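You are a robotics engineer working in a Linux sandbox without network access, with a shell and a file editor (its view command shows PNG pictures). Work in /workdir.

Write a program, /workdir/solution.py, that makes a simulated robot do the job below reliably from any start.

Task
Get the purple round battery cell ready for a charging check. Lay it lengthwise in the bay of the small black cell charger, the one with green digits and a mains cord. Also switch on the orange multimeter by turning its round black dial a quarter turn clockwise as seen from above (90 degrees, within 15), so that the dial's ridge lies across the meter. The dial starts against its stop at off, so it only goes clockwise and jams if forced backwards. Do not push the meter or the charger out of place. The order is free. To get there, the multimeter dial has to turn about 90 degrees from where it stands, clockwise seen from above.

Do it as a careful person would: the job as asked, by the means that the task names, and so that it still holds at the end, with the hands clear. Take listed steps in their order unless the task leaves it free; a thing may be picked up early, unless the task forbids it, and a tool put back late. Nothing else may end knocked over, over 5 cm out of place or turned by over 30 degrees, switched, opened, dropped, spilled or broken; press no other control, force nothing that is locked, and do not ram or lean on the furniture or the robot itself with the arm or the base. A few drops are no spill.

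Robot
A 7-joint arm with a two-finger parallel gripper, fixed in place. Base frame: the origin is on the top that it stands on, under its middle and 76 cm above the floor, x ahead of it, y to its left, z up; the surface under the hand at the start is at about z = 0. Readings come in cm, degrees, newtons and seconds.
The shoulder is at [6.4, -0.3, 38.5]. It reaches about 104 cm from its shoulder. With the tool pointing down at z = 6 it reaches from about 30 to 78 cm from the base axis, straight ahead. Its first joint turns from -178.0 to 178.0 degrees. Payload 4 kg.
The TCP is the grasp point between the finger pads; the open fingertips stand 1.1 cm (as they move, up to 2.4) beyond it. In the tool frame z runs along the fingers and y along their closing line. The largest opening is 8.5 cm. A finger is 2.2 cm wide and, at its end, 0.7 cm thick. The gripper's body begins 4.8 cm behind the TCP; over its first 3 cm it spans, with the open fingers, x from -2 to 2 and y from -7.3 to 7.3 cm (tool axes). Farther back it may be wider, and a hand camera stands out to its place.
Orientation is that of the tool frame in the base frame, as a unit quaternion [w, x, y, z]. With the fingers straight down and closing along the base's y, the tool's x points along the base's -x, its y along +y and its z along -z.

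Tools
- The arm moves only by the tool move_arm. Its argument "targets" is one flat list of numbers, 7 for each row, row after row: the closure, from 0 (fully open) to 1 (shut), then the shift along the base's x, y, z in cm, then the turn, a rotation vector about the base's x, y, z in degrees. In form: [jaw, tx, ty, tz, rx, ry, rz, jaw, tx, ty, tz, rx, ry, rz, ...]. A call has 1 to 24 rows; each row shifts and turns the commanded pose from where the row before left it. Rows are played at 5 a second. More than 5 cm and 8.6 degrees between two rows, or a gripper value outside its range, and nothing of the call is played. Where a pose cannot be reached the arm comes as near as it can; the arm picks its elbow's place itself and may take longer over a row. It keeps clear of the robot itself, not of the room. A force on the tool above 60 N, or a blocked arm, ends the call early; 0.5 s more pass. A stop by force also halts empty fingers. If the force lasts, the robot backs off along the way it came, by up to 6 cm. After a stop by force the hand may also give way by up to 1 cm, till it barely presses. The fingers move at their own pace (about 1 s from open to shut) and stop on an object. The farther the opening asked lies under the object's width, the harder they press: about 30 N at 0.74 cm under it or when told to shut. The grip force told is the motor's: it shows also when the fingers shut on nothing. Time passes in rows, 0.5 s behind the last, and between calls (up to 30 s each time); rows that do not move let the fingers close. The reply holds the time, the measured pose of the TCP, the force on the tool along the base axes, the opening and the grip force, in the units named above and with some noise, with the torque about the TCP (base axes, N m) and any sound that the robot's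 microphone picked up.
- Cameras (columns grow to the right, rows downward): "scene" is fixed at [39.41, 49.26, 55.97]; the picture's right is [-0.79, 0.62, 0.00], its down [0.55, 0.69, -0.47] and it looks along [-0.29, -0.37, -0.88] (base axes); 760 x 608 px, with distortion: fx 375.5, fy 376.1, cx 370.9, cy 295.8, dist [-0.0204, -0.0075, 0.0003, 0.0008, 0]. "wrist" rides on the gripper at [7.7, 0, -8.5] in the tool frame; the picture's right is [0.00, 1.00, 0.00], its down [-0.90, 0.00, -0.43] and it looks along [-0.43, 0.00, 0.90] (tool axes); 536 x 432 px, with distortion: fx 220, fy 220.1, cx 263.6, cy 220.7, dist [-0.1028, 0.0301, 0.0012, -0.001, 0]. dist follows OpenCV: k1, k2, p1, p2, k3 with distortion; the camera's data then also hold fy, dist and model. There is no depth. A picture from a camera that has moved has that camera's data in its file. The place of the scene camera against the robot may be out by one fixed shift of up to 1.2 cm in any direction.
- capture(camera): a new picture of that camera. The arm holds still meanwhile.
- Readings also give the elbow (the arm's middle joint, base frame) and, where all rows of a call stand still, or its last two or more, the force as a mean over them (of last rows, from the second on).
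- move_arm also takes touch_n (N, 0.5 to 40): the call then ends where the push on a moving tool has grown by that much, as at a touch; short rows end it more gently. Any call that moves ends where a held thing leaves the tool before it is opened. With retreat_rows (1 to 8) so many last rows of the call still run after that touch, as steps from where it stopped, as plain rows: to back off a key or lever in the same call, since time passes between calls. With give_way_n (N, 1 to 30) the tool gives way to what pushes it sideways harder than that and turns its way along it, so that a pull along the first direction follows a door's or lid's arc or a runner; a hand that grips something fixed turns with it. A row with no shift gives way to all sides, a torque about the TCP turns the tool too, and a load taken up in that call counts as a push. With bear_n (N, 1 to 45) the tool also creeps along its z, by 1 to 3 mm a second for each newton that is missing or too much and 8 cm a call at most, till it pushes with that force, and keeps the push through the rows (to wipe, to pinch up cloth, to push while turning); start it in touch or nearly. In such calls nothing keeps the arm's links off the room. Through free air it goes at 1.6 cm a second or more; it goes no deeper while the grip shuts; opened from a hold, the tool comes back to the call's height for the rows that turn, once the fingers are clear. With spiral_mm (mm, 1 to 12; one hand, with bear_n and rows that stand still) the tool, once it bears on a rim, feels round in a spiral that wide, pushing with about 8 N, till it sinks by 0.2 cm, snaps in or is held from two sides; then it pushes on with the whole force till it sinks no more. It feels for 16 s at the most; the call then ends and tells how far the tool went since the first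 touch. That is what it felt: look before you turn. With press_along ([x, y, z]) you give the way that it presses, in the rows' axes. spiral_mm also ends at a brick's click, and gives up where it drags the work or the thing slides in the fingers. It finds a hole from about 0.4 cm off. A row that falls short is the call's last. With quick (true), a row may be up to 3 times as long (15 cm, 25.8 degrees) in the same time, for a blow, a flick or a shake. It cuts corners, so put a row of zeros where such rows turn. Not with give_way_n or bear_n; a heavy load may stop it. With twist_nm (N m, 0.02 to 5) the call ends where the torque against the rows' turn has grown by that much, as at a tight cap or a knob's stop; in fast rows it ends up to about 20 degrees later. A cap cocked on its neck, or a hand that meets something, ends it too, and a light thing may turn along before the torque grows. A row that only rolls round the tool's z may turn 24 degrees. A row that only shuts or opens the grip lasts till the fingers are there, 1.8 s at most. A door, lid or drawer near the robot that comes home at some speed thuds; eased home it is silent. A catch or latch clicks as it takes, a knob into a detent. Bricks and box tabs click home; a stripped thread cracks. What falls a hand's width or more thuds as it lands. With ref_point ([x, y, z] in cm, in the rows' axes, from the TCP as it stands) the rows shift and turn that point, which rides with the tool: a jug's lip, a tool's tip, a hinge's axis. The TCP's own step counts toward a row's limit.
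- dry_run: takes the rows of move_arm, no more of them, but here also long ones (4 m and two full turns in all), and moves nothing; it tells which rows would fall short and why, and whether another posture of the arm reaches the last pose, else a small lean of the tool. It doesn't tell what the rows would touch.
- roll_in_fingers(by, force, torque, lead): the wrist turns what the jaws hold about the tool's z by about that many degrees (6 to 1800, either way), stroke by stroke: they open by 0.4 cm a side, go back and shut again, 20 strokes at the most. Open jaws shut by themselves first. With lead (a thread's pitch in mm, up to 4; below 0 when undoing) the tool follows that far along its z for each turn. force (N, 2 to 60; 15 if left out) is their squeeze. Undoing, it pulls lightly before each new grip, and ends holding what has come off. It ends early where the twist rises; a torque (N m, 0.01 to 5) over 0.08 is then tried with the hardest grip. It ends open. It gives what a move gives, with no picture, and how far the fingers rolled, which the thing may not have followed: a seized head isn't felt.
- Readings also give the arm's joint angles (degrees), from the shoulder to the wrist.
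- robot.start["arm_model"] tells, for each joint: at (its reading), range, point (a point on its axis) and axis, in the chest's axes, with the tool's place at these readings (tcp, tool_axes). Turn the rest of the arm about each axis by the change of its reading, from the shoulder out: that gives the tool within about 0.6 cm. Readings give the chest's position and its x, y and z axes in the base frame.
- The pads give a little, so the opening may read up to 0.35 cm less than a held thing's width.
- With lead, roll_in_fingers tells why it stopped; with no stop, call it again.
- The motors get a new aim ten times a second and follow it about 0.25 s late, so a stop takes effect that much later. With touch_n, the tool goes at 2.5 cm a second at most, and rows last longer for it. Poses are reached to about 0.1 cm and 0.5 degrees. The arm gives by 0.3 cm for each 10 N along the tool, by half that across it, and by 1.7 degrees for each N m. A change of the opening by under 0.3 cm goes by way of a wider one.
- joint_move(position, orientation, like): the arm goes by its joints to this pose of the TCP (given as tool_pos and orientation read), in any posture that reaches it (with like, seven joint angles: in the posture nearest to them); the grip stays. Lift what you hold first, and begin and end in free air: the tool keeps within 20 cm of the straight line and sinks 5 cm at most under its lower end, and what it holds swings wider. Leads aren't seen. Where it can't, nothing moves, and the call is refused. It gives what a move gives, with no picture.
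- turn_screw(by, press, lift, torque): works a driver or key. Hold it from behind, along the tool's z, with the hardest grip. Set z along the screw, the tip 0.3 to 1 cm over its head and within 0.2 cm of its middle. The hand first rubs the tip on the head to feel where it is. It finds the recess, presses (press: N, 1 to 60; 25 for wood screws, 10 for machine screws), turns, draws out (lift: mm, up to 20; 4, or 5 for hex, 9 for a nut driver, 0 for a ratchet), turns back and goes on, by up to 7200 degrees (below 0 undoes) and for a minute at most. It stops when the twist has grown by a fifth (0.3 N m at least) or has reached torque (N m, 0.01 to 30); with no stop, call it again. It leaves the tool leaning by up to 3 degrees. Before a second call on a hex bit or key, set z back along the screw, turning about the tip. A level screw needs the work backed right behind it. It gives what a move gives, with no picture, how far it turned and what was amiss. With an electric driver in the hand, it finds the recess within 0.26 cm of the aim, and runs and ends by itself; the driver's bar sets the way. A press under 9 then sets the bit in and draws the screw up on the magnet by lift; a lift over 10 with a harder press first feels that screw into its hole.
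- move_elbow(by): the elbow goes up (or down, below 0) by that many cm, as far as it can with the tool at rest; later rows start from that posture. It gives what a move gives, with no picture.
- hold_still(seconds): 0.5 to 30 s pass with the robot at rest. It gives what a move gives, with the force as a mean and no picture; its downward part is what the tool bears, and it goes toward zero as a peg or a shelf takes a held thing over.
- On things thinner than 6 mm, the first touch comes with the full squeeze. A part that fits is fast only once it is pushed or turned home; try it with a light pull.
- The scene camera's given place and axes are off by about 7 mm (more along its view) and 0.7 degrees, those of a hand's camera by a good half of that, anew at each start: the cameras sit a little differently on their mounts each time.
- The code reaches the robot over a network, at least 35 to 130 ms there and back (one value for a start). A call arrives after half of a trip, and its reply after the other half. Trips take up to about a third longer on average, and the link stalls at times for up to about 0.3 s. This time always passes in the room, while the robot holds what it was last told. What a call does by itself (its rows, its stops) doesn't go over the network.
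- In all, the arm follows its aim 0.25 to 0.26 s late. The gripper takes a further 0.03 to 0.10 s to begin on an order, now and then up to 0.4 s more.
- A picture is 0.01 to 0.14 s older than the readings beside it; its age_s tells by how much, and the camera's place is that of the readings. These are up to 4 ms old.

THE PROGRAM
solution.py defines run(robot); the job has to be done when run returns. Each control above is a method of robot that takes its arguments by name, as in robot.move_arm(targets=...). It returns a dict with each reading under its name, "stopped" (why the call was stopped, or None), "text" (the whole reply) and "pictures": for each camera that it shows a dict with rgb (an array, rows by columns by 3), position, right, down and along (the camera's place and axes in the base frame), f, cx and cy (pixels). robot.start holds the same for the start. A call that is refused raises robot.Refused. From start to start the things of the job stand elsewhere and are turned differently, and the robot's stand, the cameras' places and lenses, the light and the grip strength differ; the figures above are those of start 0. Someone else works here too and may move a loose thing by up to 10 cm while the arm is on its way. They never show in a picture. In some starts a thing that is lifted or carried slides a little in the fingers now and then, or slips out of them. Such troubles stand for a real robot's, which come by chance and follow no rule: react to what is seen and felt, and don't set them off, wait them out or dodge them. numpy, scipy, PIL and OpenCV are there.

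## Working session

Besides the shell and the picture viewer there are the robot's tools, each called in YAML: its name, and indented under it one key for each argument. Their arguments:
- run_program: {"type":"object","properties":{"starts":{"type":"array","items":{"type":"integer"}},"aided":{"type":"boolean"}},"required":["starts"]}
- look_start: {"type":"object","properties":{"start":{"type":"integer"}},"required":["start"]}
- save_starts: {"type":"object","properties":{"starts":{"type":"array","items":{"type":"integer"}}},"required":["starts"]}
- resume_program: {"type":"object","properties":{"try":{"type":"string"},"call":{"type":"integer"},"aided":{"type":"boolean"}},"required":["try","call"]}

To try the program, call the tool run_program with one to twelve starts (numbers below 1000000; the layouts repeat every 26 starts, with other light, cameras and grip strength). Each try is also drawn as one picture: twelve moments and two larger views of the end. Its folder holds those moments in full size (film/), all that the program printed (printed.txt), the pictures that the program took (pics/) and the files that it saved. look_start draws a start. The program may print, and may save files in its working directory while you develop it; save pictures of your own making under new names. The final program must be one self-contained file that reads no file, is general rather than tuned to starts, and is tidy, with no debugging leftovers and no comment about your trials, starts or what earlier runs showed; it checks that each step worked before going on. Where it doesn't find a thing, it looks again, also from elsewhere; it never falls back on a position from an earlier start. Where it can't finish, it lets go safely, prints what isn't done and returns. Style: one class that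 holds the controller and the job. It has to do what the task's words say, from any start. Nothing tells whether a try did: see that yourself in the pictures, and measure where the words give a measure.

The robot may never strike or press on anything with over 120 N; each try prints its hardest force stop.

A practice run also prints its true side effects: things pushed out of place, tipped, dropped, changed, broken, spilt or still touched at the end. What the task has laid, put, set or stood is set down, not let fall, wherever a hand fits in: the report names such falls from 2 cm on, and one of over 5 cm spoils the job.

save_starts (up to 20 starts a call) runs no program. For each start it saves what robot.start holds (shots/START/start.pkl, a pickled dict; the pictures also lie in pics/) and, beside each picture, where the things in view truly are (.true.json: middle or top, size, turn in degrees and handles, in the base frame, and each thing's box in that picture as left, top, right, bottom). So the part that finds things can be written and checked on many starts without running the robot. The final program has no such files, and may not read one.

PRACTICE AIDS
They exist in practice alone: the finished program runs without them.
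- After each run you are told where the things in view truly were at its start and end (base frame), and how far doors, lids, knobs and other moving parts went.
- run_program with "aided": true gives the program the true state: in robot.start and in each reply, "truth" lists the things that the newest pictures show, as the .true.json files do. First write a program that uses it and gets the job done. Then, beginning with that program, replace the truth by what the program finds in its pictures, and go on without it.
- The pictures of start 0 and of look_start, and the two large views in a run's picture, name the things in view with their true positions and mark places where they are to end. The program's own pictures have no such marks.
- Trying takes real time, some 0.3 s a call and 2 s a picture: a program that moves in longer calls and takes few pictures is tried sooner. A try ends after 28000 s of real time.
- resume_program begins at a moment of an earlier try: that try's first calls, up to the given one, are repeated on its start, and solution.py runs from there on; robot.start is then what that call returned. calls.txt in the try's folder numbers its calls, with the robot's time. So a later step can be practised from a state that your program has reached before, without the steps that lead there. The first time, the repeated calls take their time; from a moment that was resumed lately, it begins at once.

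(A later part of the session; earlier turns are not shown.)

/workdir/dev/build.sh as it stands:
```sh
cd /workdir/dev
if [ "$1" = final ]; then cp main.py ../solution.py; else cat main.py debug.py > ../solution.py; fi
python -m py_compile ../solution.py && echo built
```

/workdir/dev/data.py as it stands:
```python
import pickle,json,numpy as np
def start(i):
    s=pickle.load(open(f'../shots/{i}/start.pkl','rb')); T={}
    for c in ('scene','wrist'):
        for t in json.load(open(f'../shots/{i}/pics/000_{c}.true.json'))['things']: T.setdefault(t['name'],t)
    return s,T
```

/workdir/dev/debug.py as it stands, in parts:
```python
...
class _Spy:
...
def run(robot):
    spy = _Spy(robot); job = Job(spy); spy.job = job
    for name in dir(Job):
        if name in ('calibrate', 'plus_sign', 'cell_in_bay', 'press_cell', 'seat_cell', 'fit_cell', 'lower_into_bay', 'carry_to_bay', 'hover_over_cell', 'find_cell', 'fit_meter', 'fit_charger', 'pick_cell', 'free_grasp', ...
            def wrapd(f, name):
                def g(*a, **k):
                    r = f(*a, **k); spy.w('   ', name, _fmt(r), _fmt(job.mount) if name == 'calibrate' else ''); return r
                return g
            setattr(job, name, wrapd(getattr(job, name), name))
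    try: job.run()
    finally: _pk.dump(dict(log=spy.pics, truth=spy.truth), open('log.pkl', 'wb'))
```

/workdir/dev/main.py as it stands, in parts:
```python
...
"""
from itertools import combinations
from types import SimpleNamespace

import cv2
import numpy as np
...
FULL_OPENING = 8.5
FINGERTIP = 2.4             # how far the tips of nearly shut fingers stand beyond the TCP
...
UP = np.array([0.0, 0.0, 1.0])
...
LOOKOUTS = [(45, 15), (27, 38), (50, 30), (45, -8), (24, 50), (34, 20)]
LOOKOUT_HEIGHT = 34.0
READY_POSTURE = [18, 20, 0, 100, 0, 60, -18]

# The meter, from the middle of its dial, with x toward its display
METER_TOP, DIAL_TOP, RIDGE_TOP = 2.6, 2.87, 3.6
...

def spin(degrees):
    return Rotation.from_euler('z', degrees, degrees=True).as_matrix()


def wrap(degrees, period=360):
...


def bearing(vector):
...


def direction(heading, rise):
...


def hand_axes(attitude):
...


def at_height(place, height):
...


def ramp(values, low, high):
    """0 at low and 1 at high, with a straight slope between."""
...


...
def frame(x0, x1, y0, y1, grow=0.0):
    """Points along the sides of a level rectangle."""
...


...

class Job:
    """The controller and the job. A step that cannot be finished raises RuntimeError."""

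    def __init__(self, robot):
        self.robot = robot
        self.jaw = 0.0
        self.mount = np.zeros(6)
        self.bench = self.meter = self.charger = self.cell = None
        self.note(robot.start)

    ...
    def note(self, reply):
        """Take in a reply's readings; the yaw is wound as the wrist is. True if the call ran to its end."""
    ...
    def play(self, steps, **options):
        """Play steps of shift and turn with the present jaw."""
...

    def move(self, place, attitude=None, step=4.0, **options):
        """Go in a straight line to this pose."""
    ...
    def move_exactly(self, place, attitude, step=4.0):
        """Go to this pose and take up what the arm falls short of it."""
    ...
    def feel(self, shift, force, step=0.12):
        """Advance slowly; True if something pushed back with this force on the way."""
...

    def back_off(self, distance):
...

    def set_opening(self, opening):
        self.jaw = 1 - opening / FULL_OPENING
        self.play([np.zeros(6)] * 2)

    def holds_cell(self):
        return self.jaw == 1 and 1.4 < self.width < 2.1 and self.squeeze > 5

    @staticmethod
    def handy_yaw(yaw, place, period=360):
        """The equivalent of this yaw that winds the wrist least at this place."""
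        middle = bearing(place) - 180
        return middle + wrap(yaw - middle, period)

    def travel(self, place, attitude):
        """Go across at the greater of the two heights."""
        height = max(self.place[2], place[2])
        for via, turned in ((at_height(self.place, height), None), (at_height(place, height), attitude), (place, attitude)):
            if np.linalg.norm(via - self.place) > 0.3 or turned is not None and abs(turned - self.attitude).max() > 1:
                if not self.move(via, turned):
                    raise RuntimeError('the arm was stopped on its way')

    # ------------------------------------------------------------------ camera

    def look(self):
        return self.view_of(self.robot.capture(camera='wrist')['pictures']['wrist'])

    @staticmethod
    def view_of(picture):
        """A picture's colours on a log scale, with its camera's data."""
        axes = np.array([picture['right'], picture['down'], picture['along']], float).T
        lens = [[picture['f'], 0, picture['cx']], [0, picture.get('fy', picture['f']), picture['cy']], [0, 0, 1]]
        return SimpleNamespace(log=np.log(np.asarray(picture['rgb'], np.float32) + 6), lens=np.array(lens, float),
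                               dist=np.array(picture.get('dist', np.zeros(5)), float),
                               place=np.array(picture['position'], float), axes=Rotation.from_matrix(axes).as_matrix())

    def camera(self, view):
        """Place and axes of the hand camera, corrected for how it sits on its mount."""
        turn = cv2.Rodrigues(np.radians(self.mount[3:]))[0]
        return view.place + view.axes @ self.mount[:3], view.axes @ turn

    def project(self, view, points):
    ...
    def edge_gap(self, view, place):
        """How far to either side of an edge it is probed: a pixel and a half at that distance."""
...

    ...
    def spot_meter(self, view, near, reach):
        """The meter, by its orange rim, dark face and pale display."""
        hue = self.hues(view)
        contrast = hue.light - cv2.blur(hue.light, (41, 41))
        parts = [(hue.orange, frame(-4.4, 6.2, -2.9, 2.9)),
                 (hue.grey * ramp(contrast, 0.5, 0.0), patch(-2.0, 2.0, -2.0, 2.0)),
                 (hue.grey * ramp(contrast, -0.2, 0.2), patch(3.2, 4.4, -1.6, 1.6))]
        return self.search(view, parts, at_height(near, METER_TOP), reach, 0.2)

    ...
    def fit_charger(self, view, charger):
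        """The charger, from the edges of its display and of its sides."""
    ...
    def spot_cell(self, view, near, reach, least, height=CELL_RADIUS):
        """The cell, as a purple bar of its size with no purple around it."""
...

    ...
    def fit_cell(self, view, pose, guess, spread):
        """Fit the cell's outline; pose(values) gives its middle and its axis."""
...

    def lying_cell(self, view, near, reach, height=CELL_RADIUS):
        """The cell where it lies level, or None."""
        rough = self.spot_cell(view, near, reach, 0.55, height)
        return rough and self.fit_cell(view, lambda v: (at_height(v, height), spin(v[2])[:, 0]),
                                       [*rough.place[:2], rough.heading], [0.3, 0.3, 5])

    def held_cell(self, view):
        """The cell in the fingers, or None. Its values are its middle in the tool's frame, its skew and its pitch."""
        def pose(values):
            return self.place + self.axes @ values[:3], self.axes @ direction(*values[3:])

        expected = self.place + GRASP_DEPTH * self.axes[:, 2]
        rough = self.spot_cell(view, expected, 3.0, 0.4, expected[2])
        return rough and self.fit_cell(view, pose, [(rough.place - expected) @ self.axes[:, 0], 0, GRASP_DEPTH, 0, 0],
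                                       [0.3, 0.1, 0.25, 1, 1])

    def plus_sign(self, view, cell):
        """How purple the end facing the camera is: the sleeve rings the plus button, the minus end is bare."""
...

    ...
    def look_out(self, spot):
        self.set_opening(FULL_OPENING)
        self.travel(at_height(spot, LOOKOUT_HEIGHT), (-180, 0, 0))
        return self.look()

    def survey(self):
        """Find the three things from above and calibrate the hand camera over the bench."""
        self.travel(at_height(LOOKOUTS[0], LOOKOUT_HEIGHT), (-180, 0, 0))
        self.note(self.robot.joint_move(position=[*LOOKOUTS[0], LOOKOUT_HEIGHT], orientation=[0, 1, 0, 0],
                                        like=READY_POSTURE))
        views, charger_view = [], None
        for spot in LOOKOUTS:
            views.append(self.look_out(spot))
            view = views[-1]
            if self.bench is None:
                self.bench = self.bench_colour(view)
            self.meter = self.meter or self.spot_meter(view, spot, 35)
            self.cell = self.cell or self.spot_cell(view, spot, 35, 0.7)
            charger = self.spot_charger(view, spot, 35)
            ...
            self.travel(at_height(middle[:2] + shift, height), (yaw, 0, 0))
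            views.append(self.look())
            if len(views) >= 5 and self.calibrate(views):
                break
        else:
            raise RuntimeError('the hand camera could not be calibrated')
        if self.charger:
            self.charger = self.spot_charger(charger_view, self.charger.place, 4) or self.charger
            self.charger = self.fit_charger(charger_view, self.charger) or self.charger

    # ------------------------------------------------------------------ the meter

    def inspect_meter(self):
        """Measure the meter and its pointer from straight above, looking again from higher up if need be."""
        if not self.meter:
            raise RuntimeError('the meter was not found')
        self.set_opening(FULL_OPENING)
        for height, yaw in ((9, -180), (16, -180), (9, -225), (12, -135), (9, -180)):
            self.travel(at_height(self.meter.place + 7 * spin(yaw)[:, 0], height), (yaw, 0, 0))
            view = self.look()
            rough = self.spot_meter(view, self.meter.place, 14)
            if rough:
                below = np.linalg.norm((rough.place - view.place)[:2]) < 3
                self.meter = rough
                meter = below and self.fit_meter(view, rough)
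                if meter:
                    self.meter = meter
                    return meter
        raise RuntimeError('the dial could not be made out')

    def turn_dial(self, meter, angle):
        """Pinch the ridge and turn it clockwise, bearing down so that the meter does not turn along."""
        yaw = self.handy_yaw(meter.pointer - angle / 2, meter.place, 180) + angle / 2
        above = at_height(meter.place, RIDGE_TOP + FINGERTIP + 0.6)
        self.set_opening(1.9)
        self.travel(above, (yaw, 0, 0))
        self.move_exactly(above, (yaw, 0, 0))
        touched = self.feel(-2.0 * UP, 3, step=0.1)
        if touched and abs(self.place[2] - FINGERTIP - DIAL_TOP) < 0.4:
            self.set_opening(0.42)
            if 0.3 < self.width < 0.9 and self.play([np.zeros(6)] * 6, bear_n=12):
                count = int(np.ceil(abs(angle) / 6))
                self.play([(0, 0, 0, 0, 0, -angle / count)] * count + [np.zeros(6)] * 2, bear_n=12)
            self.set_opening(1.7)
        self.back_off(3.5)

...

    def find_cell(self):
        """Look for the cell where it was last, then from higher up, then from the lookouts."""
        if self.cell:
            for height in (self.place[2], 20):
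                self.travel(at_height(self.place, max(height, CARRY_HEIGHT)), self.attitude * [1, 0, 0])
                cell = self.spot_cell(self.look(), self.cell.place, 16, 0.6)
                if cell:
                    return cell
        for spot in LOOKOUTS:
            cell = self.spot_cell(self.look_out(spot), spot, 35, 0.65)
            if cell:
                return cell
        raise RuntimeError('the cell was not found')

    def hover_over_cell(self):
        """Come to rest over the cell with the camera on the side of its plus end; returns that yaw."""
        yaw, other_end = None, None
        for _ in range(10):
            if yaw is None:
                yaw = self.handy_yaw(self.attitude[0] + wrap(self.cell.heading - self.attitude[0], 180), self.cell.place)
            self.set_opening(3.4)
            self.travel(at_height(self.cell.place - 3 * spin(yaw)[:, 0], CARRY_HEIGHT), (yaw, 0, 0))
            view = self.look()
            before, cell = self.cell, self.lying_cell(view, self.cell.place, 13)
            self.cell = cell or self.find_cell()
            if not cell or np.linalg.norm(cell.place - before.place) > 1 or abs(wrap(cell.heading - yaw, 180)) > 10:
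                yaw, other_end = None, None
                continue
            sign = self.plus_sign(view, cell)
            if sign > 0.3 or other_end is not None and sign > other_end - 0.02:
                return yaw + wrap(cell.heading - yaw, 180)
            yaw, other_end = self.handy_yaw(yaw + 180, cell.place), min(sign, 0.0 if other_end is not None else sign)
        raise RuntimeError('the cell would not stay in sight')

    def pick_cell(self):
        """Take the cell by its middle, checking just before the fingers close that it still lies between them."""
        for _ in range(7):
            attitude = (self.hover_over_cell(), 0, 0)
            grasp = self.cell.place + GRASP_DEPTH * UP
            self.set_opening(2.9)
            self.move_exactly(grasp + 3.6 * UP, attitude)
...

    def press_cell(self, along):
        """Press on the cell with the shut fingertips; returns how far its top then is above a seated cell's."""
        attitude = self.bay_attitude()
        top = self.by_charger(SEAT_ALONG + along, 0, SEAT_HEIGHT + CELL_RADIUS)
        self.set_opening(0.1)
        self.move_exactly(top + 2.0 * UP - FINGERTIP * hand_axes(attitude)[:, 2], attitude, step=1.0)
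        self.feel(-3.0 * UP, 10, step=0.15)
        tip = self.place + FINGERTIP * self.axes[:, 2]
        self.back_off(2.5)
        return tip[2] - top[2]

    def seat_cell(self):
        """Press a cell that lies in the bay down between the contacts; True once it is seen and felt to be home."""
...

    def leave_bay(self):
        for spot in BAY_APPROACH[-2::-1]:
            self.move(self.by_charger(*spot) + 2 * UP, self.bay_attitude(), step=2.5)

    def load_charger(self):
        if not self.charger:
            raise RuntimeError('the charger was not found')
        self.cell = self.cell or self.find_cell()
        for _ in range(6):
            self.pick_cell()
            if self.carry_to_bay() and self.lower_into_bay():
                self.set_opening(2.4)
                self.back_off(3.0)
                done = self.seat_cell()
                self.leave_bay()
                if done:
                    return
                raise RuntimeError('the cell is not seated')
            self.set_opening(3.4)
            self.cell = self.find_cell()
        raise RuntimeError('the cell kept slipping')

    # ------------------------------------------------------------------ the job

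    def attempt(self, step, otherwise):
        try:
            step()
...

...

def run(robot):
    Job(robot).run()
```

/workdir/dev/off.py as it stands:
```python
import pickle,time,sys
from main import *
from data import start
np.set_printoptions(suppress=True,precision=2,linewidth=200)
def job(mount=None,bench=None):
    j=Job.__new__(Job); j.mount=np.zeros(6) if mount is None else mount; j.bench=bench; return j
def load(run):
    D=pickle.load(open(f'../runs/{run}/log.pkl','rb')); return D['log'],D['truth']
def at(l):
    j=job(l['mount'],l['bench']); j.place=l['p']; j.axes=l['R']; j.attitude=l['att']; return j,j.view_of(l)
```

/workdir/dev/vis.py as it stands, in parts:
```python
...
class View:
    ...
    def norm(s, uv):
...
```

```bash
cd /workdir/dev; cp main.py main_v1.py; python - <<'EOF'
s=open('main.py').read()
def rep(a,b,cnt=1):
    global s
    assert s.count(a)>=1,a
    s=s.replace(a,b) if cnt==0 else s.replace(a,b,1)
def between(a,b,new):
    global s
    i=s.index(a); k=s.index(b,i) if b else len(s)
    s=s[:i]+new+s[k:]

between('from itertools','import cv2','''from collections import Counter
from contextlib import suppress
from itertools import combinations, product
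from types import SimpleNamespace

''')
between('# The meter, from the middle','def spin','''# The meter, from the middle of its dial, with x toward its display; boxes are (x0, x1, y0, y1, top)
METER_TOP, DIAL_TOP, RIDGE_TOP = 2.6, 2.87, 3.6
DIAL_RING = 1.55
METER_DISPLAY = (2.8, 4.7, -2.1, 2.1)
METER_BOXES = [(-4.7, 6.5, -3.2, 3.2, METER_TOP), (-6.0, -2.8, -2.4, 0.6, 3.7)]

# The charger, from the middle of its display, with x along the bay
CHARGER_TOP, BAY_WALL_TOP, CHARGER_HALF_WIDTH = 2.6, 1.9, 2.2
CHARGER_DISPLAY = (-0.67, 0.67, -1.57, 1.57)
CHARGER_BOXES = [(-1.9, 9.8, -2.2, 2.2, BAY_WALL_TOP), (-1.9, 1.8, -2.2, 2.2, CHARGER_TOP)]
SEAT_ALONG, SEAT_HEIGHT = 5.65, 1.9

# The corner of the bench that the charger stands in, in the same frame
CORNER_BOXES = [(-0.2, 17.5, -34.5, -6.0, 25.5),                            # parts cabinet
                (-16.0, -5.1, 2.4, 14.5, 8.0), (-15.0, -7.5, 0.8, 2.4, 3.5),  # soldering station and its controls
                (-41.0, -23.0, 1.8, 7.5, 4.5),                              # soldering iron on its stand
                (14.0, 30.0, -8.0, 20.0, 9.0), (18.0, 30.0, -8.0, 20.0, 60.0)]  # plugs and the board behind them
BAY_LEAN = -10.0            # at the bay the hand leans away from the cabinet
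BAY_APPROACH = [(-16.5, -6.5, 7.3), (-5.5, -1.0, 7.3), (-1.5, 0.7, 7.3), (SEAT_ALONG, 0.7, 7.3)]
CLEARING = (-17.5, -17.5)   # free bench, where the cell can be put down and taken anew

# The cell
CELL_RADIUS, CELL_HALF = 0.88, 3.22
OVERLAP = 0.65              # the fingertips reach only this far past its axis, so that they can lower it into the bay
GRASP_DEPTH = FINGERTIP - OVERLAP
CARRY_HEIGHT = 7.3

# Ways to take the cell, as (turn from its heading, shift along the tool's x, lean, pitch): by its sides or by its ends
PLAIN = (0, 0, 0, 0)
PITCHES = (0, -18, 18, -35, 35)
WAYS = [*product((0, 180), (0, -1.4, 1.4, -2.6, 2.6), (0, -10, 10), PITCHES),
        *product((-90, 90), (0, -0.5, 0.5), (0,), PITCHES)]


''')
rep('''class Job:''','''def fingertip(opening):
    """How far the fingertips stand beyond the TCP at this opening."""
    return FINGERTIP - 1.3 * ((opening - 1.2) / (FULL_OPENING - 1.2)) ** 2


def hand_outline(opening):
    """Points on the outside of the fingers, their links, the camera and the wrist, in the tool's frame."""
    half = opening / 2
    sections = np.array([(fingertip(opening), -1.1, 1.1, half + 0.7), (-0.5, -1.1, 1.1, half + 1.0),
                         (-2.2, -1.9, 1.9, min(half + 3.1, 7.3)), (-5.6, -2.0, 2.0, 6.4 + 0.22 * half),
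                         (-7.7, -2.0, 2.0, 6.4), (-7.8, -6.5, 10.0, 4.5), (-14.0, -6.5, 10.0, 4.5),
                         (-30.0, -6.5, 6.5, 6.5)])
    z, x0, x1, y = np.vstack([np.linspace(a, b, 4) for a, b in zip(sections, sections[1:])]).T[..., None]
    across, along, _ = frame(0, 1, -1, 1).T
    return np.stack(np.broadcast_arrays(x0 + across * (x1 - x0), along * y, z), -1).reshape(-1, 3)


class Job:''')
rep('''        self.bench = self.meter = self.charger = self.cell = None
''','''        self.load = np.zeros((0, 3))
        self.bench = self.meter = self.charger = self.corner = self.cell = None
''')
between('    def set_opening','    # ------------------------------------------------------------------ camera','''    def set_opening(self, opening):
        jaw = max(0.0, 1 - opening / FULL_OPENING)
        if jaw != self.jaw:
            self.jaw = jaw
            self.play([np.zeros(6)] * 2)

    def holds_cell(self):
        fits = abs(self.width - 2 * CELL_RADIUS) < 0.35 or abs(self.width - 2 * CELL_HALF) < 0.45
        return self.jaw == 1 and self.squeeze > 5 and fits

    @staticmethod
    def handy_yaw(yaw, place, period=360):
        """The equivalent of this yaw that winds the wrist least at this place."""
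        middle = bearing(place) - 180
        return middle + wrap(yaw - middle, period)

    # ------------------------------------------------------------------ keeping clear

    def box_gaps(self, points):
        """For each known box: how far the points are beside it, and the height of its top."""
        for thing, boxes in ((self.meter, METER_BOXES), (self.charger, CHARGER_BOXES), (self.corner, CORNER_BOXES)):
            if thing:
                x, y, _ = ((points - thing.place) @ spin(thing.heading)).T
                for x0, x1, y0, y1, top in boxes:
                    yield np.max([x0 - x, x - x1, y0 - y, y - y1], axis=0), top

    def clearance(self, outline, place, attitude):
        """The room, up to 1 cm, between the known boxes and the hand at this pose."""
        points = place + outline @ hand_axes(attitude).T
        return min([1.0, *(np.maximum(beside, points[:, 2] - top).min() for beside, top in self.box_gaps(points))])

    def by_corner(self, along, aside, height):
        return at_height(self.corner.place + spin(self.corner.heading) @ [along, aside, 0], height)

    def route(self, place, attitude):
        """The lowest free way up, across and down to this pose, as rows of place and attitude."""
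        def free(a, b):
            count = int(max(np.linalg.norm((b - a)[:3]), abs(b - a)[3:].max() / 5)) + 2
            return all(self.clearance(outline, pose[:3], pose[3:]) > room for pose in np.linspace(a, b, count))

        outline = np.vstack([hand_outline(self.width), self.load[:None if self.holds_cell() else 0]])
        for height in max(self.place[2], place[2]) + np.arange(0, 36, 2):
            start, end = np.r_[self.place[:2], height, self.attitude], np.r_[place[:2], height, attitude]
            room = min(self.clearance(outline, pose[:3], pose[3:]) for pose in (start, end)) - 0.1
            spots = [start[:3], end[:3]] + [self.by_corner(*spot[:2], height) for spot in BAY_APPROACH if self.corner]
            for spot, turned in product(spots, (start[3:], end[3:])):
                via = np.r_[spot, turned]
                if free(start, via) and free(via, end):
                    return [start, via, end, np.r_[place, attitude]]
        raise RuntimeError('there is no free way for the hand')

    def follow(self, poses, step):
        """Go through these rows of place and attitude. False if the cell is lost on the way."""
        holding, last = self.holds_cell(), np.r_[self.place, self.attitude]
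        for pose in poses:
            if np.linalg.norm((pose - last)[:3]) > 0.3 or abs(pose - last)[3:].max() > 1:
                last = pose
                arrived = self.move(pose[:3], pose[3:], step)
                if holding and not self.holds_cell():
                    return False
                if not arrived:
                    raise RuntimeError('the arm was stopped on its way')
        return True

    def travel(self, place, attitude, opening=None):
        """Go to this pose by a free way, with the fingers narrow while moving. False if the cell is lost."""
        if opening and opening < self.width:
            self.set_opening(opening)
        arrived = self.follow(self.route(place, attitude), 2.5 if self.holds_cell() else 4.0)
        if opening:
            self.set_opening(opening)
        return arrived

''')
rep('''        contrast = hue.light - cv2.blur(hue.light, (41, 41))
''','''        per_cm = 1.5 / self.edge_gap(view, at_height(near, METER_TOP))
        without_print = cv2.medianBlur((40 * hue.light).astype(np.uint8), round(1.2 * per_cm) | 1) / 40
        contrast = np.float32(without_print) - cv2.GaussianBlur(hue.light, (0, 0), 2.5 * per_cm)
''')
rep("ramp(contrast, -0.2, 0.2)","ramp(contrast, 0.0, 0.4)")
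between('    def lying_cell','    def held_cell','''    def lying_cell(self, view, near, reach):
        """The cell where it lies level, on the bench or on a low box, or None."""
        rough = self.spot_cell(view, near, reach, 0.5, near[2])
        if not rough:
            return None
        sight = self.camera(view)[0] - rough.place
        for support in (CHARGER_TOP, BAY_WALL_TOP, 0.0):
            place = rough.place + sight * (support + CELL_RADIUS - rough.place[2]) / sight[2]
            if any(top == support and beside < 0 for beside, top in self.box_gaps(place)):
                break
        return self.fit_cell(view, lambda v: (at_height(v, place[2]), spin(v[2])[:, 0]),
                             [*place[:2], rough.heading], [0.3, 0.3, 5])

''')
rep('''        self.set_opening(FULL_OPENING)
        self.travel(at_height(spot, LOOKOUT_HEIGHT), (-180, 0, 0))
        return self.look()
''','''        self.travel(at_height(spot, LOOKOUT_HEIGHT), (-180, 0, 0), FULL_OPENING)
        return self.look()
''')
rep('''        self.note(self.robot.joint_move(position=[*LOOKOUTS[0], LOOKOUT_HEIGHT], orientation=[0, 1, 0, 0],
                                        like=READY_POSTURE))
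''','''        with suppress(self.robot.Refused):
            self.note(self.robot.joint_move(position=[*LOOKOUTS[0], LOOKOUT_HEIGHT], orientation=[0, 1, 0, 0],
                                            like=READY_POSTURE))
''')
rep('''            self.charger = self.fit_charger(charger_view, self.charger) or self.charger

    # ---''','''            self.charger = self.corner = self.fit_charger(charger_view, self.charger) or self.charger

    # ---''')
rep('''        self.set_opening(FULL_OPENING)
        for height, yaw in ((9''','''        for height, yaw in ((9''')
rep("7 * spin(yaw)[:, 0], height), (yaw, 0, 0))","7 * spin(yaw)[:, 0], height), (yaw, 0, 0), FULL_OPENING)")
rep('''        self.set_opening(1.9)
        self.travel(above, (yaw, 0, 0))
''','''        self.travel(above, (yaw, 0, 0), 1.9)
''')
between('    def find_cell','    def press_cell','''    def find_cell(self):
        """Look for the cell from where the hand is, then from higher up, then from the lookouts."""
        self.set_opening(max(self.width, 3.4))
        for height in (CARRY_HEIGHT, 20):
            self.travel(at_height(self.place, max(height, self.place[2])), self.attitude)
            cell = self.spot_cell(self.look(), self.place, 18, 0.6)
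            if cell:
                return cell
        for spot in LOOKOUTS:
            cell = self.spot_cell(self.look_out(spot), spot, 35, 0.6)
            if cell:
                return cell
        raise RuntimeError('the cell was not found')

    def track_cell(self, view, reach, slack):
        """Measure the cell again, keeping the sense of its heading. True if it still lies where it did."""
        before, cell = self.cell, self.lying_cell(view, self.cell.place, reach)
        if not cell:
            return False
        cell.heading = before.heading + wrap(cell.heading - before.heading, 180)
        self.cell = cell
        return np.linalg.norm((cell.place - before.place)[:2]) < slack and abs(cell.heading - before.heading) < 10

    def grasp_for(self, way):
        """The hand's pose and opening for this way of taking the cell, and the place to look at it from."""
        turn, shift, lean, pitch = way
        opening, width = (8.0, 2 * CELL_HALF) if turn % 180 else (2.9, 2 * CELL_RADIUS)
        attitude = np.array([self.handy_yaw(self.cell.heading + turn, self.cell.place), lean, pitch])
        across, closing, along = hand_axes(attitude).T
        low_corner = 1.1 * abs(across[2]) + (opening / 2 + 0.7) * abs(closing[2])
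        overlap = min(OVERLAP, (CELL_RADIUS - 0.1 - low_corner) / -along[2])
        place = self.cell.place + shift * spin(attitude[0])[:, 0] - (fingertip(width) - overlap) * along
        hover = place - 5.4 * along + (3.0 * across if way == PLAIN else 0)
        return SimpleNamespace(place=place, hover=hover, along=along, attitude=attitude, opening=opening)

    def best_way(self, failures):
        """The simplest way to take the cell that leaves the hand room and has not kept failing."""
        def effort(way):
            turn, shift, lean, pitch = way
            return ((way != PLAIN) + 1.5 * (turn % 180 != 0) + abs(shift) / 2 + abs(lean) / 8 + abs(pitch) / 18
                    + 0.9 * failures[way])

        def cost(way):
            grasp = self.grasp_for(way)
            outline = hand_outline(grasp.opening)
            room = min(self.clearance(outline, place, grasp.attitude) for place in (grasp.place, grasp.hover))
            return effort(way) + 3 * max(0, 0.5 - room) + 30 * max(0, 0.1 - room)

        return PLAIN if cost(PLAIN) < 1 else min(WAYS, key=cost)

    def close_on_cell(self, way):
        """Lower the fingers around the cell, see that it still lies between them, and shut them."""
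        grasp = self.grasp_for(way)
        self.move_exactly(grasp.place - 3.6 * grasp.along, grasp.attitude)
        self.feel(((grasp.place - self.place) @ grasp.along - 0.1) * grasp.along, 4, step=0.25)
        if (grasp.place - self.place) @ grasp.along < 0.35 and self.track_cell(self.look(), 2.0, 0.5):
            self.move(self.grasp_for(way).place, grasp.attitude)
            self.set_opening(0)
            if self.holds_cell():
                underside = self.cell.place - CELL_RADIUS * UP + np.linspace(-3.3, 3.3, 7)[:, None] * self.cell.axis
                self.load = (underside - self.place) @ self.axes
                return True
            self.set_opening(grasp.opening)
        self.back_off(5.0)
        return False

    def pick_cell(self):
        """Take the cell. True if it is held as the bay needs it: by its middle, plus end toward the camera."""
        failures, other_end = Counter(), None
        self.cell.heading = self.attitude[0] + wrap(self.cell.heading - self.attitude[0], 180)
        for _ in range(24):
            way = self.best_way(failures)
            grasp = self.grasp_for(way)
            self.travel(grasp.hover, grasp.attitude, grasp.opening)
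            view, before = self.look(), self.cell
            if not self.track_cell(view, 13, 1.0):
                if self.cell is before:
                    self.cell = self.find_cell()
                if np.linalg.norm(self.cell.place - before.place) > 2.5:
                    failures, other_end = Counter(), None
                else:
                    failures[way] += 0.5
                continue
            if way == PLAIN:
                sign = self.plus_sign(view, self.cell)
                if sign < 0.3 and (other_end is None or sign < other_end - 0.02):
                    self.cell.heading += 180
                    other_end = sign if other_end is None else -1.0
                    continue
            if self.close_on_cell(way):
                return way == PLAIN
            failures[way] += 1
        raise RuntimeError('the cell could not be grasped')

    def set_cell_down(self):
        """Put the held cell down on the free bench or, if the way there is blocked, right where the hand is."""
        try:
            self.travel(self.by_corner(*CLEARING, CARRY_HEIGHT), self.attitude)
        finally:
            if self.holds_cell():
                self.feel((1.0 - self.place[2]) * UP, 3, step=0.2)
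                self.set_opening(self.width + 1.2)
                self.back_off(5.0)

    # ------------------------------------------------------------------ the charger

    def by_charger(self, along, aside, height):
        return at_height(self.charger.place + spin(self.charger.heading) @ [along, aside, 0], height)

    def bay_attitude(self):
        """The fingers close across the bay, and the camera is on the side of the plus contact."""
        return np.array([self.handy_yaw(self.charger.heading, self.charger.place), BAY_LEAN, 0])

    def carry_to_bay(self):
        """Carry the cell low over the bench, turning where there is room. False if it slides or is lost."""
        gate, *lane = [self.by_corner(*spot) for spot in BAY_APPROACH]
        held = self.travel(gate, self.bay_attitude() * [1, 0, 0]) and self.held_cell(self.look())
        if not held or abs(held.values[0]) > 0.9 or abs(held.values[2] - GRASP_DEPTH) > 0.35:
            return False
        return self.follow([np.r_[place, self.bay_attitude()] for place in lane], 2.0)

    def lower_into_bay(self):
        """Line the held cell up with the bay by sight, lower it between the contacts and let go if it went in."""
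        nudges = [0.0, -0.25, 0.25, -0.45]
        for _ in range(14):
            view = self.look()
            held = self.holds_cell() and self.held_cell(view)
            if not held or not nudges:
                return
            self.charger = self.fit_charger(view, self.charger) or self.charger
            pitch = held.values[4] if abs(held.values[4]) > 4 else 0
            attitude = self.bay_attitude() + [0, 0, pitch]
            above = self.by_charger(SEAT_ALONG + nudges[0], 0, SEAT_HEIGHT + 2.2)
            miss = above - held.place
            if np.linalg.norm(miss[:2]) > 0.14 or abs(miss[2]) > 0.4 or abs(attitude - self.attitude).max() > 3:
                self.move_exactly(above - hand_axes(attitude) @ held.values[:3], attitude, step=1.0)
                continue
            self.feel(-2.3 * UP, 8, step=0.1)
            if (self.place + self.axes @ held.values[:3])[2] < SEAT_HEIGHT + 1.25 or not self.holds_cell():
                self.set_opening(2.4)
                self.back_off(3.0)
                return
            self.move(self.place + 1.5 * UP, step=1.0)
            nudges.pop(0)

    def cell_in_bay(self):
        """Look from above whether the cell lies lengthwise in the bay, seated or not."""
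        self.travel(self.by_corner(*BAY_APPROACH[-1]), self.bay_attitude(), 3.4)
        view = self.look()
        self.charger = self.fit_charger(view, self.charger) or self.charger
        seat, turn = self.by_charger(SEAT_ALONG, 0, SEAT_HEIGHT), spin(self.charger.heading)
        cell = self.fit_cell(view, lambda v: (seat + turn @ v[:3], turn @ direction(*v[3:])),
                             [0, 0, 0.4, 0, 0], [0.2, 0.2, 0.4, 3, 2])
        return cell is not None and all(abs(cell.values) < [0.7, 0.6, 1.6, 8, 16])

''')
between('    def leave_bay','    # ------------------------------------------------------------------ the job','''    def load_charger(self):
        """Bring the cell to the bay, taking it anew from wherever it lies after a slip or a poor grasp."""
        if not self.charger:
            raise RuntimeError('the charger was not found')
        self.cell = self.cell or self.find_cell()
        for _ in range(16):
            if self.pick_cell() and self.carry_to_bay():
                self.lower_into_bay()
            if self.holds_cell():
                self.set_cell_down()
            self.cell = self.find_cell()
            from_bay = np.linalg.norm(self.cell.place - self.by_charger(SEAT_ALONG, 0, CELL_RADIUS))
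            if from_bay < 3.5 and self.seat_cell():
                return
        raise RuntimeError('the cell would not go into the bay')

''')
between('    def attempt','def run(robot)','''    def clear_hand(self):
        """Set down what is still held and lift the open hand away from everything."""
        if self.holds_cell():
            self.set_cell_down()
        self.travel(at_height(LOOKOUTS[0], LOOKOUT_HEIGHT), (-180, 0, 0), FULL_OPENING)

    def attempt(self, step, otherwise):
        try:
            step()
            return True
        except (RuntimeError, self.robot.Refused) as trouble:
            print(f'Not done: {otherwise} ({trouble}).')
            return False

    def run(self):
        if not self.attempt(self.survey, 'neither the meter nor the cell'):
            return
        steps = [self.attempt(self.switch_meter_on, 'the meter is not switched on'),
                 self.attempt(self.load_charger, 'the cell is not seated in the charger'),
                 self.attempt(self.clear_hand, 'the hand is not clear')]
        if all(steps):
            print('Done: the meter is on and the cell lies in the charger.')


''')
open('main.py','w').write(s)
EOF
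cat > t8.py <<'EOF'
from off import *
import time
j=job(); j.charger=j.corner=SimpleNamespace(place=np.array([29.5,47.55,2.6]),heading=90.); j.meter=SimpleNamespace(place=np.array([52.9,11,2.6]),heading=180.)
o=np.vstack([hand_outline(1.75),[[x,0,2.63] for x in np.linspace(-3.3,3.3,7)]]); print(o.shape)
def room(o,p,a):
    P=p+o@hand_axes(a).T
    return [round(float(np.maximum(b,P[:,2]-t).min()),1) for b,t in j.box_gaps(P)][2:]
poses=[np.r_[j.by_corner(*s),-270,-10*(i>0),0] for i,s in enumerate(BAY_APPROACH)]
for a,b in zip(poses,poses[1:]):
    for p in np.linspace(a,b,5): print(p,room(o,p[:3],p[3:]))
for w,z in ((3.4,7.3),(1.75,4.5),(2.4,4.5)): print(w,room(hand_outline(w),np.array([28.8 if z>7 else 29.2,53.2,z]),(-270,-10,0)))
for x,y,z,h in [(45,25,.88,30),(38.1,40.7,.88,90),(34.5,53,.88,90),(33,53,.88,90),(29.4,53.2,2.8,80),(29.4,53.2,2.8,45),(29.4,53.2,2.8,0),(26.3,53,.88,90),(24,50,.88,60),(29.6,37,.88,90),(28.2,44,.88,90),(29.5,44.2,.88,0),(33,44,.88,70),(33,47,.88,90),(42,46.4,.88,0),(42,44,.88,90),(52,15.1,.88,0),(52,11,3.5,30),(45.4,11,.88,90),(22,43.4,.88,0)]:
    j.cell=SimpleNamespace(place=np.array([x,y,z]),heading=h); t=time.time(); w=j.best_way(Counter()); g=j.grasp_for(w); t1=time.time()-t
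    j.place=g.place; j.attitude=g.attitude; j.axes=hand_axes(g.attitude); j.jaw=1; j.squeeze=20; j.width=6.5 if w[0]%180 else 1.75
    j.load=(j.cell.place-.88*UP+np.linspace(-3.3,3.3,7)[:,None]*spin(h)[:,0]-j.place)@j.axes
    t=time.time(); r=j.route(j.by_corner(*CLEARING,CARRY_HEIGHT),g.attitude)
    print((x,y,z,h),w,'room',round(j.clearance(hand_outline(g.opening),g.place,g.attitude),2),f'{t1:.1f}s via',r[1][:3],f'{time.time()-t:.1f}s')
EOF
python t8.py
```

```text
(959, 3)
[  36.     31.05    7.3  -270.      0.      0.  ] [11.3, 11.3, 9.8, 3.8, 4.9, 5.0, 24.0, 28.0]
[  34.62   33.8     7.3  -270.     -2.5     0.  ] [8.6, 8.6, 7.0, 2.5, 4.2, 7.0, 21.2, 25.2]
[  33.25   36.55    7.3  -270.     -5.      0.  ] [5.8, 5.8, 4.3, 2.0, 3.0, 8.7, 18.5, 22.5]
[  31.88   39.3     7.3  -270.     -7.5     0.  ] [3.1, 3.1, 1.5, 1.0, 1.9, 9.8, 15.7, 19.8]
[  30.5    42.05    7.3  -270.    -10.      0.  ] [2.8, 2.1, 1.3, 0.3, 1.2, 9.7, 13.0, 17.0]
[  30.5    42.05    7.3  -270.    -10.      0.  ] [2.8, 2.1, 1.3, 0.3, 1.2, 9.7, 13.0, 17.0]
[  30.07   43.05    7.3  -270.    -10.      0.  ] [2.8, 2.1, 1.1, 0.3, 1.8, 9.7, 12.0, 16.0]
[  29.65   44.05    7.3  -270.    -10.      0.  ] [2.8, 2.1, 1.3, 0.2, 1.4, 9.7, 11.0, 15.0]
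[  29.23   45.05    7.3  -270.    -10.      0.  ] [2.8, 2.1, 0.8, 0.8, 1.7, 10.5, 10.0, 14.0]
[  28.8    46.05    7.3  -270.    -10.      0.  ] [2.8, 2.1, 1.2, 1.7, 2.7, 11.5, 9.0, 13.0]
[  28.8    46.05    7.3  -270.    -10.      0.  ] [2.8, 2.1, 1.2, 1.7, 2.7, 11.5, 9.0, 13.0]
[  28.8    47.84    7.3  -270.    -10.      0.  ] [2.8, 2.1, 1.2, 2.2, 4.5, 13.3, 7.2, 11.2]
[  28.8    49.62    7.3  -270.    -10.      0.  ] [2.8, 2.1, 1.2, 3.9, 6.3, 15.1, 5.4, 9.4]
[  28.8    51.41    7.3  -270.    -10.      0.  ] [2.8, 2.1, 1.2, 5.7, 8.1, 16.9, 5.1, 7.6]
[  28.8   53.2    7.3 -270.   -10.     0. ] [2.8, 2.1, 1.2, 6.1, 9.9, 18.6, 4.9, 5.9]
3.4 [2.7, 2.8, 1.0, 6.1, 10.4, 18.7, 4.9, 5.8]
1.75 [-0.0, 2.5, 0.8, 3.4, 7.8, 18.7, 2.4, 5.8]
2.4 [-0.1, 2.5, 0.7, 3.4, 7.8, 18.7, 2.4, 5.8]
(45, 25, 0.88, 30) (0, 0, 0, 0) room 1.0 0.0s via [45.  25.   7.3] 0.0s
(38.1, 40.7, 0.88, 90) (0, 0, 0, 0) room 0.15 0.2s via [38.1 40.7  7.3] 0.0s
(34.5, 53, 0.88, 90) (-90, 0, 0, -35) room -0.05 0.2s via [30.5  42.05  7.3 ] 0.0s
(33, 53, 0.88, 90) (-90, 0.5, 0, -35) room -0.36 0.2s via [30.5  42.05  9.3 ] 0.1s
(29.4, 53.2, 2.8, 80) (0, 0, -10, 0) room 0.18 0.2s via [28.8  46.05 19.3 ] 0.1s
(29.4, 53.2, 2.8, 45) (0, 0, 0, -18) room 0.18 0.2s via [28.8  46.05  7.3 ] 0.0s
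(29.4, 53.2, 2.8, 0) (0, -1.4, 0, 0) room 0.31 0.2s via [30.5  42.05 21.3 ] 0.2s
(26.3, 53, 0.88, 90) (-90, -0.5, 0, 0) room 0.4 0.2s via [36.   31.05 19.3 ] 0.2s
(24, 50, 0.88, 60) (0, 0, 0, 0) room 0.63 0.0s via [24.  50.  19.3] 0.2s
(29.6, 37, 0.88, 90) (-90, 0.5, 0, 18) room 0.35 0.2s via [30.49 37.    7.3 ] 0.0s
(28.2, 44, 0.88, 90) (0, 0, 0, 18) room 0.14 0.3s via [28.2 44.6 23.3] 0.1s
(29.5, 44.2, 0.88, 0) (-90, -0.5, 0, 0) room -0.15 0.2s via [29.5 44.7 19.3] 0.1s
(33, 44, 0.88, 70) (0, -2.6, 10, 0) room 0.09 0.2s via [32.43 41.44  7.3 ] 0.0s
(33, 47, 0.88, 90) (180, 2.6, -10, 35) room 0.26 0.2s via [36.   31.05  7.3 ] 0.0s
(42, 46.4, 0.88, 0) (90, -0.5, 0, -35) room 0.71 0.2s via [42.   45.01  7.3 ] 0.0s
(42, 44, 0.88, 90) (0, -1.4, 0, -18) room 1.0 0.2s via [42.  42.   7.3] 0.0s
(52, 15.1, 0.88, 0) (-90, -0.5, 0, 0) room 0.3 0.2s via [52.  15.6  7.3] 0.0s
(52, 11, 3.5, 30) (0, 0, 0, 0) room 0.31 0.0s via [52.  11.   7.3] 0.0s
(45.4, 11, 0.88, 90) (-90, -0.5, 0, 0) room 0.4 0.2s via [44.9 11.   7.3] 0.0s
(22, 43.4, 0.88, 0) (-90, -0.5, 0, -18) room 0.08 0.2s via [22.   44.29 23.3 ] 0.3s
```

```bash
cd /workdir/dev; python - <<'EOF'
s=open('main.py').read()
def rep(a,b):
    global s
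    assert a in s,a
    s=s.replace(a,b,1)
rep("[(-16.5, -6.5, 7.3), (-5.5, -1.0, 7.3), (-1.5, 0.7, 7.3), (SEAT_ALONG, 0.7, 7.3)]","[(-16.5, -6.5, 7.3), (-5.5, -1.0, 8.6), (-1.5, 0.7, 8.0), (SEAT_ALONG, 0.7, 7.3)]")
rep("PITCHES = (0, -18, 18, -35, 35)","PITCHES = (0, -14, 14, -26, 26, -36, 36)")
rep('''            spots = [start[:3], end[:3]] + [self.by_corner(*spot[:2], height) for spot in BAY_APPROACH if self.corner]
''','''            spots = [start[:3], end[:3]]
            spots += [self.before_corner(spot) for spot in spots if self.corner]
''')
rep('''    def route(self''','''    def before_corner(self, place):
        """This place, drawn straight out of the corner to where the hand is past the cabinet."""
        return self.by_corner(CORNER_MOUTH, (place - self.corner.place) @ spin(self.corner.heading)[:, 1], place[2])

    def route(self''')
rep("BAY_LEAN = -10.0 ","CORNER_MOUTH = -11.0\nBAY_LEAN = -10.0 ")
rep("for pose in (start, end)) - 0.1","for pose in (start, end)) - 0.2")
open('main.py','w').write(s)
d=open('debug.py').read()
d=d.replace("'free_grasp', 'resting_cell', 'cell_in_space')","'best_way', 'set_cell_down', 'close_on_cell')").replace("'hover_over_cell', ","")
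d=d.replace("    try: job.run()","""    import os, json
    spy.w('cwd', os.getcwd())
    if _SCEN:
        first = [True]; orig = job.carry_to_bay
        def carry():
            if not first: return orig()
            first.pop()
            key = min(_SCEN, key=lambda k: np.linalg.norm(np.array(k) - robot.start['tool_pos'][:2]))
            drop = _SCEN[key]; spy.w('SCENARIO', drop)
            x, y, z, turn, lean = drop
            att = job.bay_attitude() * [1, 0, 0] + [turn, lean, 0]
            job.travel(job.by_corner(*BAY_APPROACH[0]), att)
            job.travel(job.by_corner(y - 47.55, 29.5 - x, z + 1.75) - [1.75 * hand_axes(att)[0, 2], 0, 0], att)
            job.set_opening(3.0); job.play([np.zeros(6)] * 8); return False
        job.carry_to_bay = carry
    try: job.run()""")
open('debug.py','w').write(d)
open('scen.py','w').write('_SCEN = {}\n')
b=open('build.sh').read().replace('main.py debug.py','main.py scen.py debug.py'); open('build.sh','w').write(b)
EOF
python t8.py | tail -31; python - <<'EOF'
import sys; sys.path.insert(0,'/workdir/dev')
from data import start
for i in range(14): print(i,start(i)['tool_pos'] if isinstance(start(i),dict) else start(i)[0]['tool_pos'],end='; ')
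EOF
```

```text
[  29.65   44.05    8.3  -270.    -10.      0.  ] [3.8, 3.1, 1.3, 0.6, 2.2, 10.7, 11.0, 15.0]
[  29.23   45.05    8.15 -270.    -10.      0.  ] [3.6, 2.9, 0.8, 1.2, 2.1, 10.6, 10.0, 14.0]
[  28.8    46.05    8.   -270.    -10.      0.  ] [3.5, 2.8, 1.2, 1.7, 2.7, 11.5, 9.0, 13.0]
[  28.8    46.05    8.   -270.    -10.      0.  ] [3.5, 2.8, 1.2, 1.7, 2.7, 11.5, 9.0, 13.0]
[  28.8    47.84    7.83 -270.    -10.      0.  ] [3.3, 2.6, 1.2, 2.2, 4.5, 13.3, 7.2, 11.2]
[  28.8    49.62    7.65 -270.    -10.      0.  ] [3.1, 2.4, 1.2, 3.9, 6.3, 15.1, 5.6, 9.4]
[  28.8    51.41    7.47 -270.    -10.      0.  ] [2.9, 2.2, 1.2, 5.7, 8.1, 16.9, 5.2, 7.6]
[  28.8   53.2    7.3 -270.   -10.     0. ] [2.8, 2.1, 1.2, 6.1, 9.9, 18.6, 4.9, 5.9]
3.4 [2.7, 2.8, 1.0, 6.1, 10.4, 18.7, 4.9, 5.8]
1.75 [-0.0, 2.5, 0.8, 3.4, 7.8, 18.7, 2.4, 5.8]
2.4 [-0.1, 2.5, 0.7, 3.4, 7.8, 18.7, 2.4, 5.8]
(45, 25, 0.88, 30) (0, 0, 0, 0) room 1.0 0.0s via [45.  25.   7.3] 0.0s
(38.1, 40.7, 0.88, 90) (0, 0, 0, 0) room 0.15 0.3s via [38.1 40.7  7.3] 0.0s
(34.5, 53, 0.88, 90) (-90, 0, 0, -36) room -0.09 0.3s via [33.58 36.55  9.3 ] 0.0s
(33, 53, 0.88, 90) (-90, 0.5, 0, -26) room -0.1 0.3s via [32.89 36.55  7.3 ] 0.0s
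(29.4, 53.2, 2.8, 80) (0, 0, -10, 0) room 0.18 0.3s via [29.06 36.55 11.3 ] 0.1s
(29.4, 53.2, 2.8, 45) (0, 0, 0, -14) room 0.11 0.3s via [29.08 36.55  9.3 ] 0.0s
(29.4, 53.2, 2.8, 0) (0, -1.4, 0, 0) room 0.31 0.3s via [28.   36.55 13.3 ] 0.1s
(26.3, 53, 0.88, 90) (-90, -0.5, 0, 0) room 0.4 0.3s via [25.8  36.55 11.3 ] 0.1s
(24, 50, 0.88, 60) (0, 0, 0, 0) room 0.63 0.0s via [24.   36.55 13.3 ] 0.1s
(29.6, 37, 0.88, 90) (-90, 0.5, 0, 14) room 0.32 0.3s via [30.39 37.    7.3 ] 0.0s
(28.2, 44, 0.88, 90) (0, 0, 0, 14) room 0.24 0.3s via [28.2  36.55 11.3 ] 0.0s
(29.5, 44.2, 0.88, 0) (-90, -0.5, 0, 0) room -0.15 0.3s via [29.5  36.55 11.3 ] 0.0s
(33, 44, 0.88, 70) (0, -2.6, 10, 0) room 0.09 0.3s via [32.43 41.44  7.3 ] 0.0s
(33, 47, 0.88, 90) (0, -2.6, 10, -26) room 0.32 0.3s via [33.39 36.55  7.3 ] 0.0s
(42, 46.4, 0.88, 0) (90, -0.5, 0, -36) room 0.73 0.3s via [42.   44.98  7.3 ] 0.0s
(42, 44, 0.88, 90) (0, 0, 0, -26) room 1.0 0.3s via [42.  43.1  7.3] 0.0s
(52, 15.1, 0.88, 0) (-90, -0.5, 0, 0) room 0.3 0.3s via [52.  15.6  7.3] 0.0s
(52, 11, 3.5, 30) (0, 0, 0, 0) room 0.31 0.0s via [52.  11.   7.3] 0.0s
(45.4, 11, 0.88, 90) (-90, -0.5, 0, 0) room 0.4 0.3s via [44.9 11.   7.3] 0.0s
(22, 43.4, 0.88, 0) (-90, -0.5, 0, -14) room 0.15 0.3s via [22.   36.55 17.3 ] 0.2s
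0 [32.54, 39.21, 36.97]; 1 [38.38, 34.27, 31.1]; 2 [55.37, -9.53, 33.64]; 3 [45.78, -8.52, 37.13]; 4 [52.77, -13.03, 29.8]; 5 [21.83, 49.75, 29.36]; 6 [28.49, 36.11, 38.49]; 7 [14.52, 40.65, 37.46]; 8 [43.96, 33.61, 30.89]; 9 [41.63, 33.55, 35.58]; 10 [54.12, 4.93, 32.26]; 11 [54.09, 5.02, 32.37]; 12 [41.85, 24.8, 31.88]; 13 [25.85, 34.82, 37.01]; 
```

```bash
cd /workdir/dev; sed -i 's/(-5.5, -1.0, 8.6), (-1.5, 0.7, 8.0)/(-5.5, -1.0, 9.3), (-1.5, 0.7, 8.7)/' main.py; cat > mkscen.py <<'EOF'
import sys
from off import *
S=eval(sys.argv[1])
j=job(); j.charger=j.corner=SimpleNamespace(place=np.array([29.5,47.55,2.6]),heading=90.); j.meter=SimpleNamespace(place=np.array([52.9,11,2.6]),heading=180.)
out={}
for k,(x,y,z,turn,lean) in S.items():
    att=(-270+turn,lean,0); p=np.array([x-1.75*hand_axes(att)[0,2],y,z+1.75])
    print(k,round(j.clearance(hand_outline(3),p,att),2),end='; ')
    st=start(k); st=st if isinstance(st,dict) else st[0]
    out[tuple(st['tool_pos'][:2])]=(x,y,z,turn,lean)
open('scen.py','w').write('_SCEN = '+repr(out)+'\n')
EOF
python mkscen.py "{0:(29.4,53.2,5.0,0,-10),1:(28.2,53,3.5,0,-10),2:(31.0,53,3.3,0,-24),3:(29.3,47.5,5,0,-10),4:(30.5,42,7,0,-10),6:(42,45.0,3,90,35),7:(52,15.3,3.5,90,0)}"; sh build.sh
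```

```text
0 0.75; 1 0.76; 2 0.13; 3 0.85; 4 0.81; 6 -8.63; 7 0.33; built
```

```bash
cd /workdir/dev; python mkscen.py "{0:(29.4,53.2,5.0,0,-10),1:(28.2,53,3.5,0,-10),2:(31.0,53,3.3,0,-26),3:(29.3,47.5,5,0,-10),4:(30.5,42,7,0,-10),6:(42,45.0,3,90,-35),7:(52,15.3,3.5,90,0)}"; sh build.sh
```

```text
0 0.75; 1 0.76; 2 0.1; 3 0.85; 4 0.81; 6 -0.78; 7 0.33; built
```

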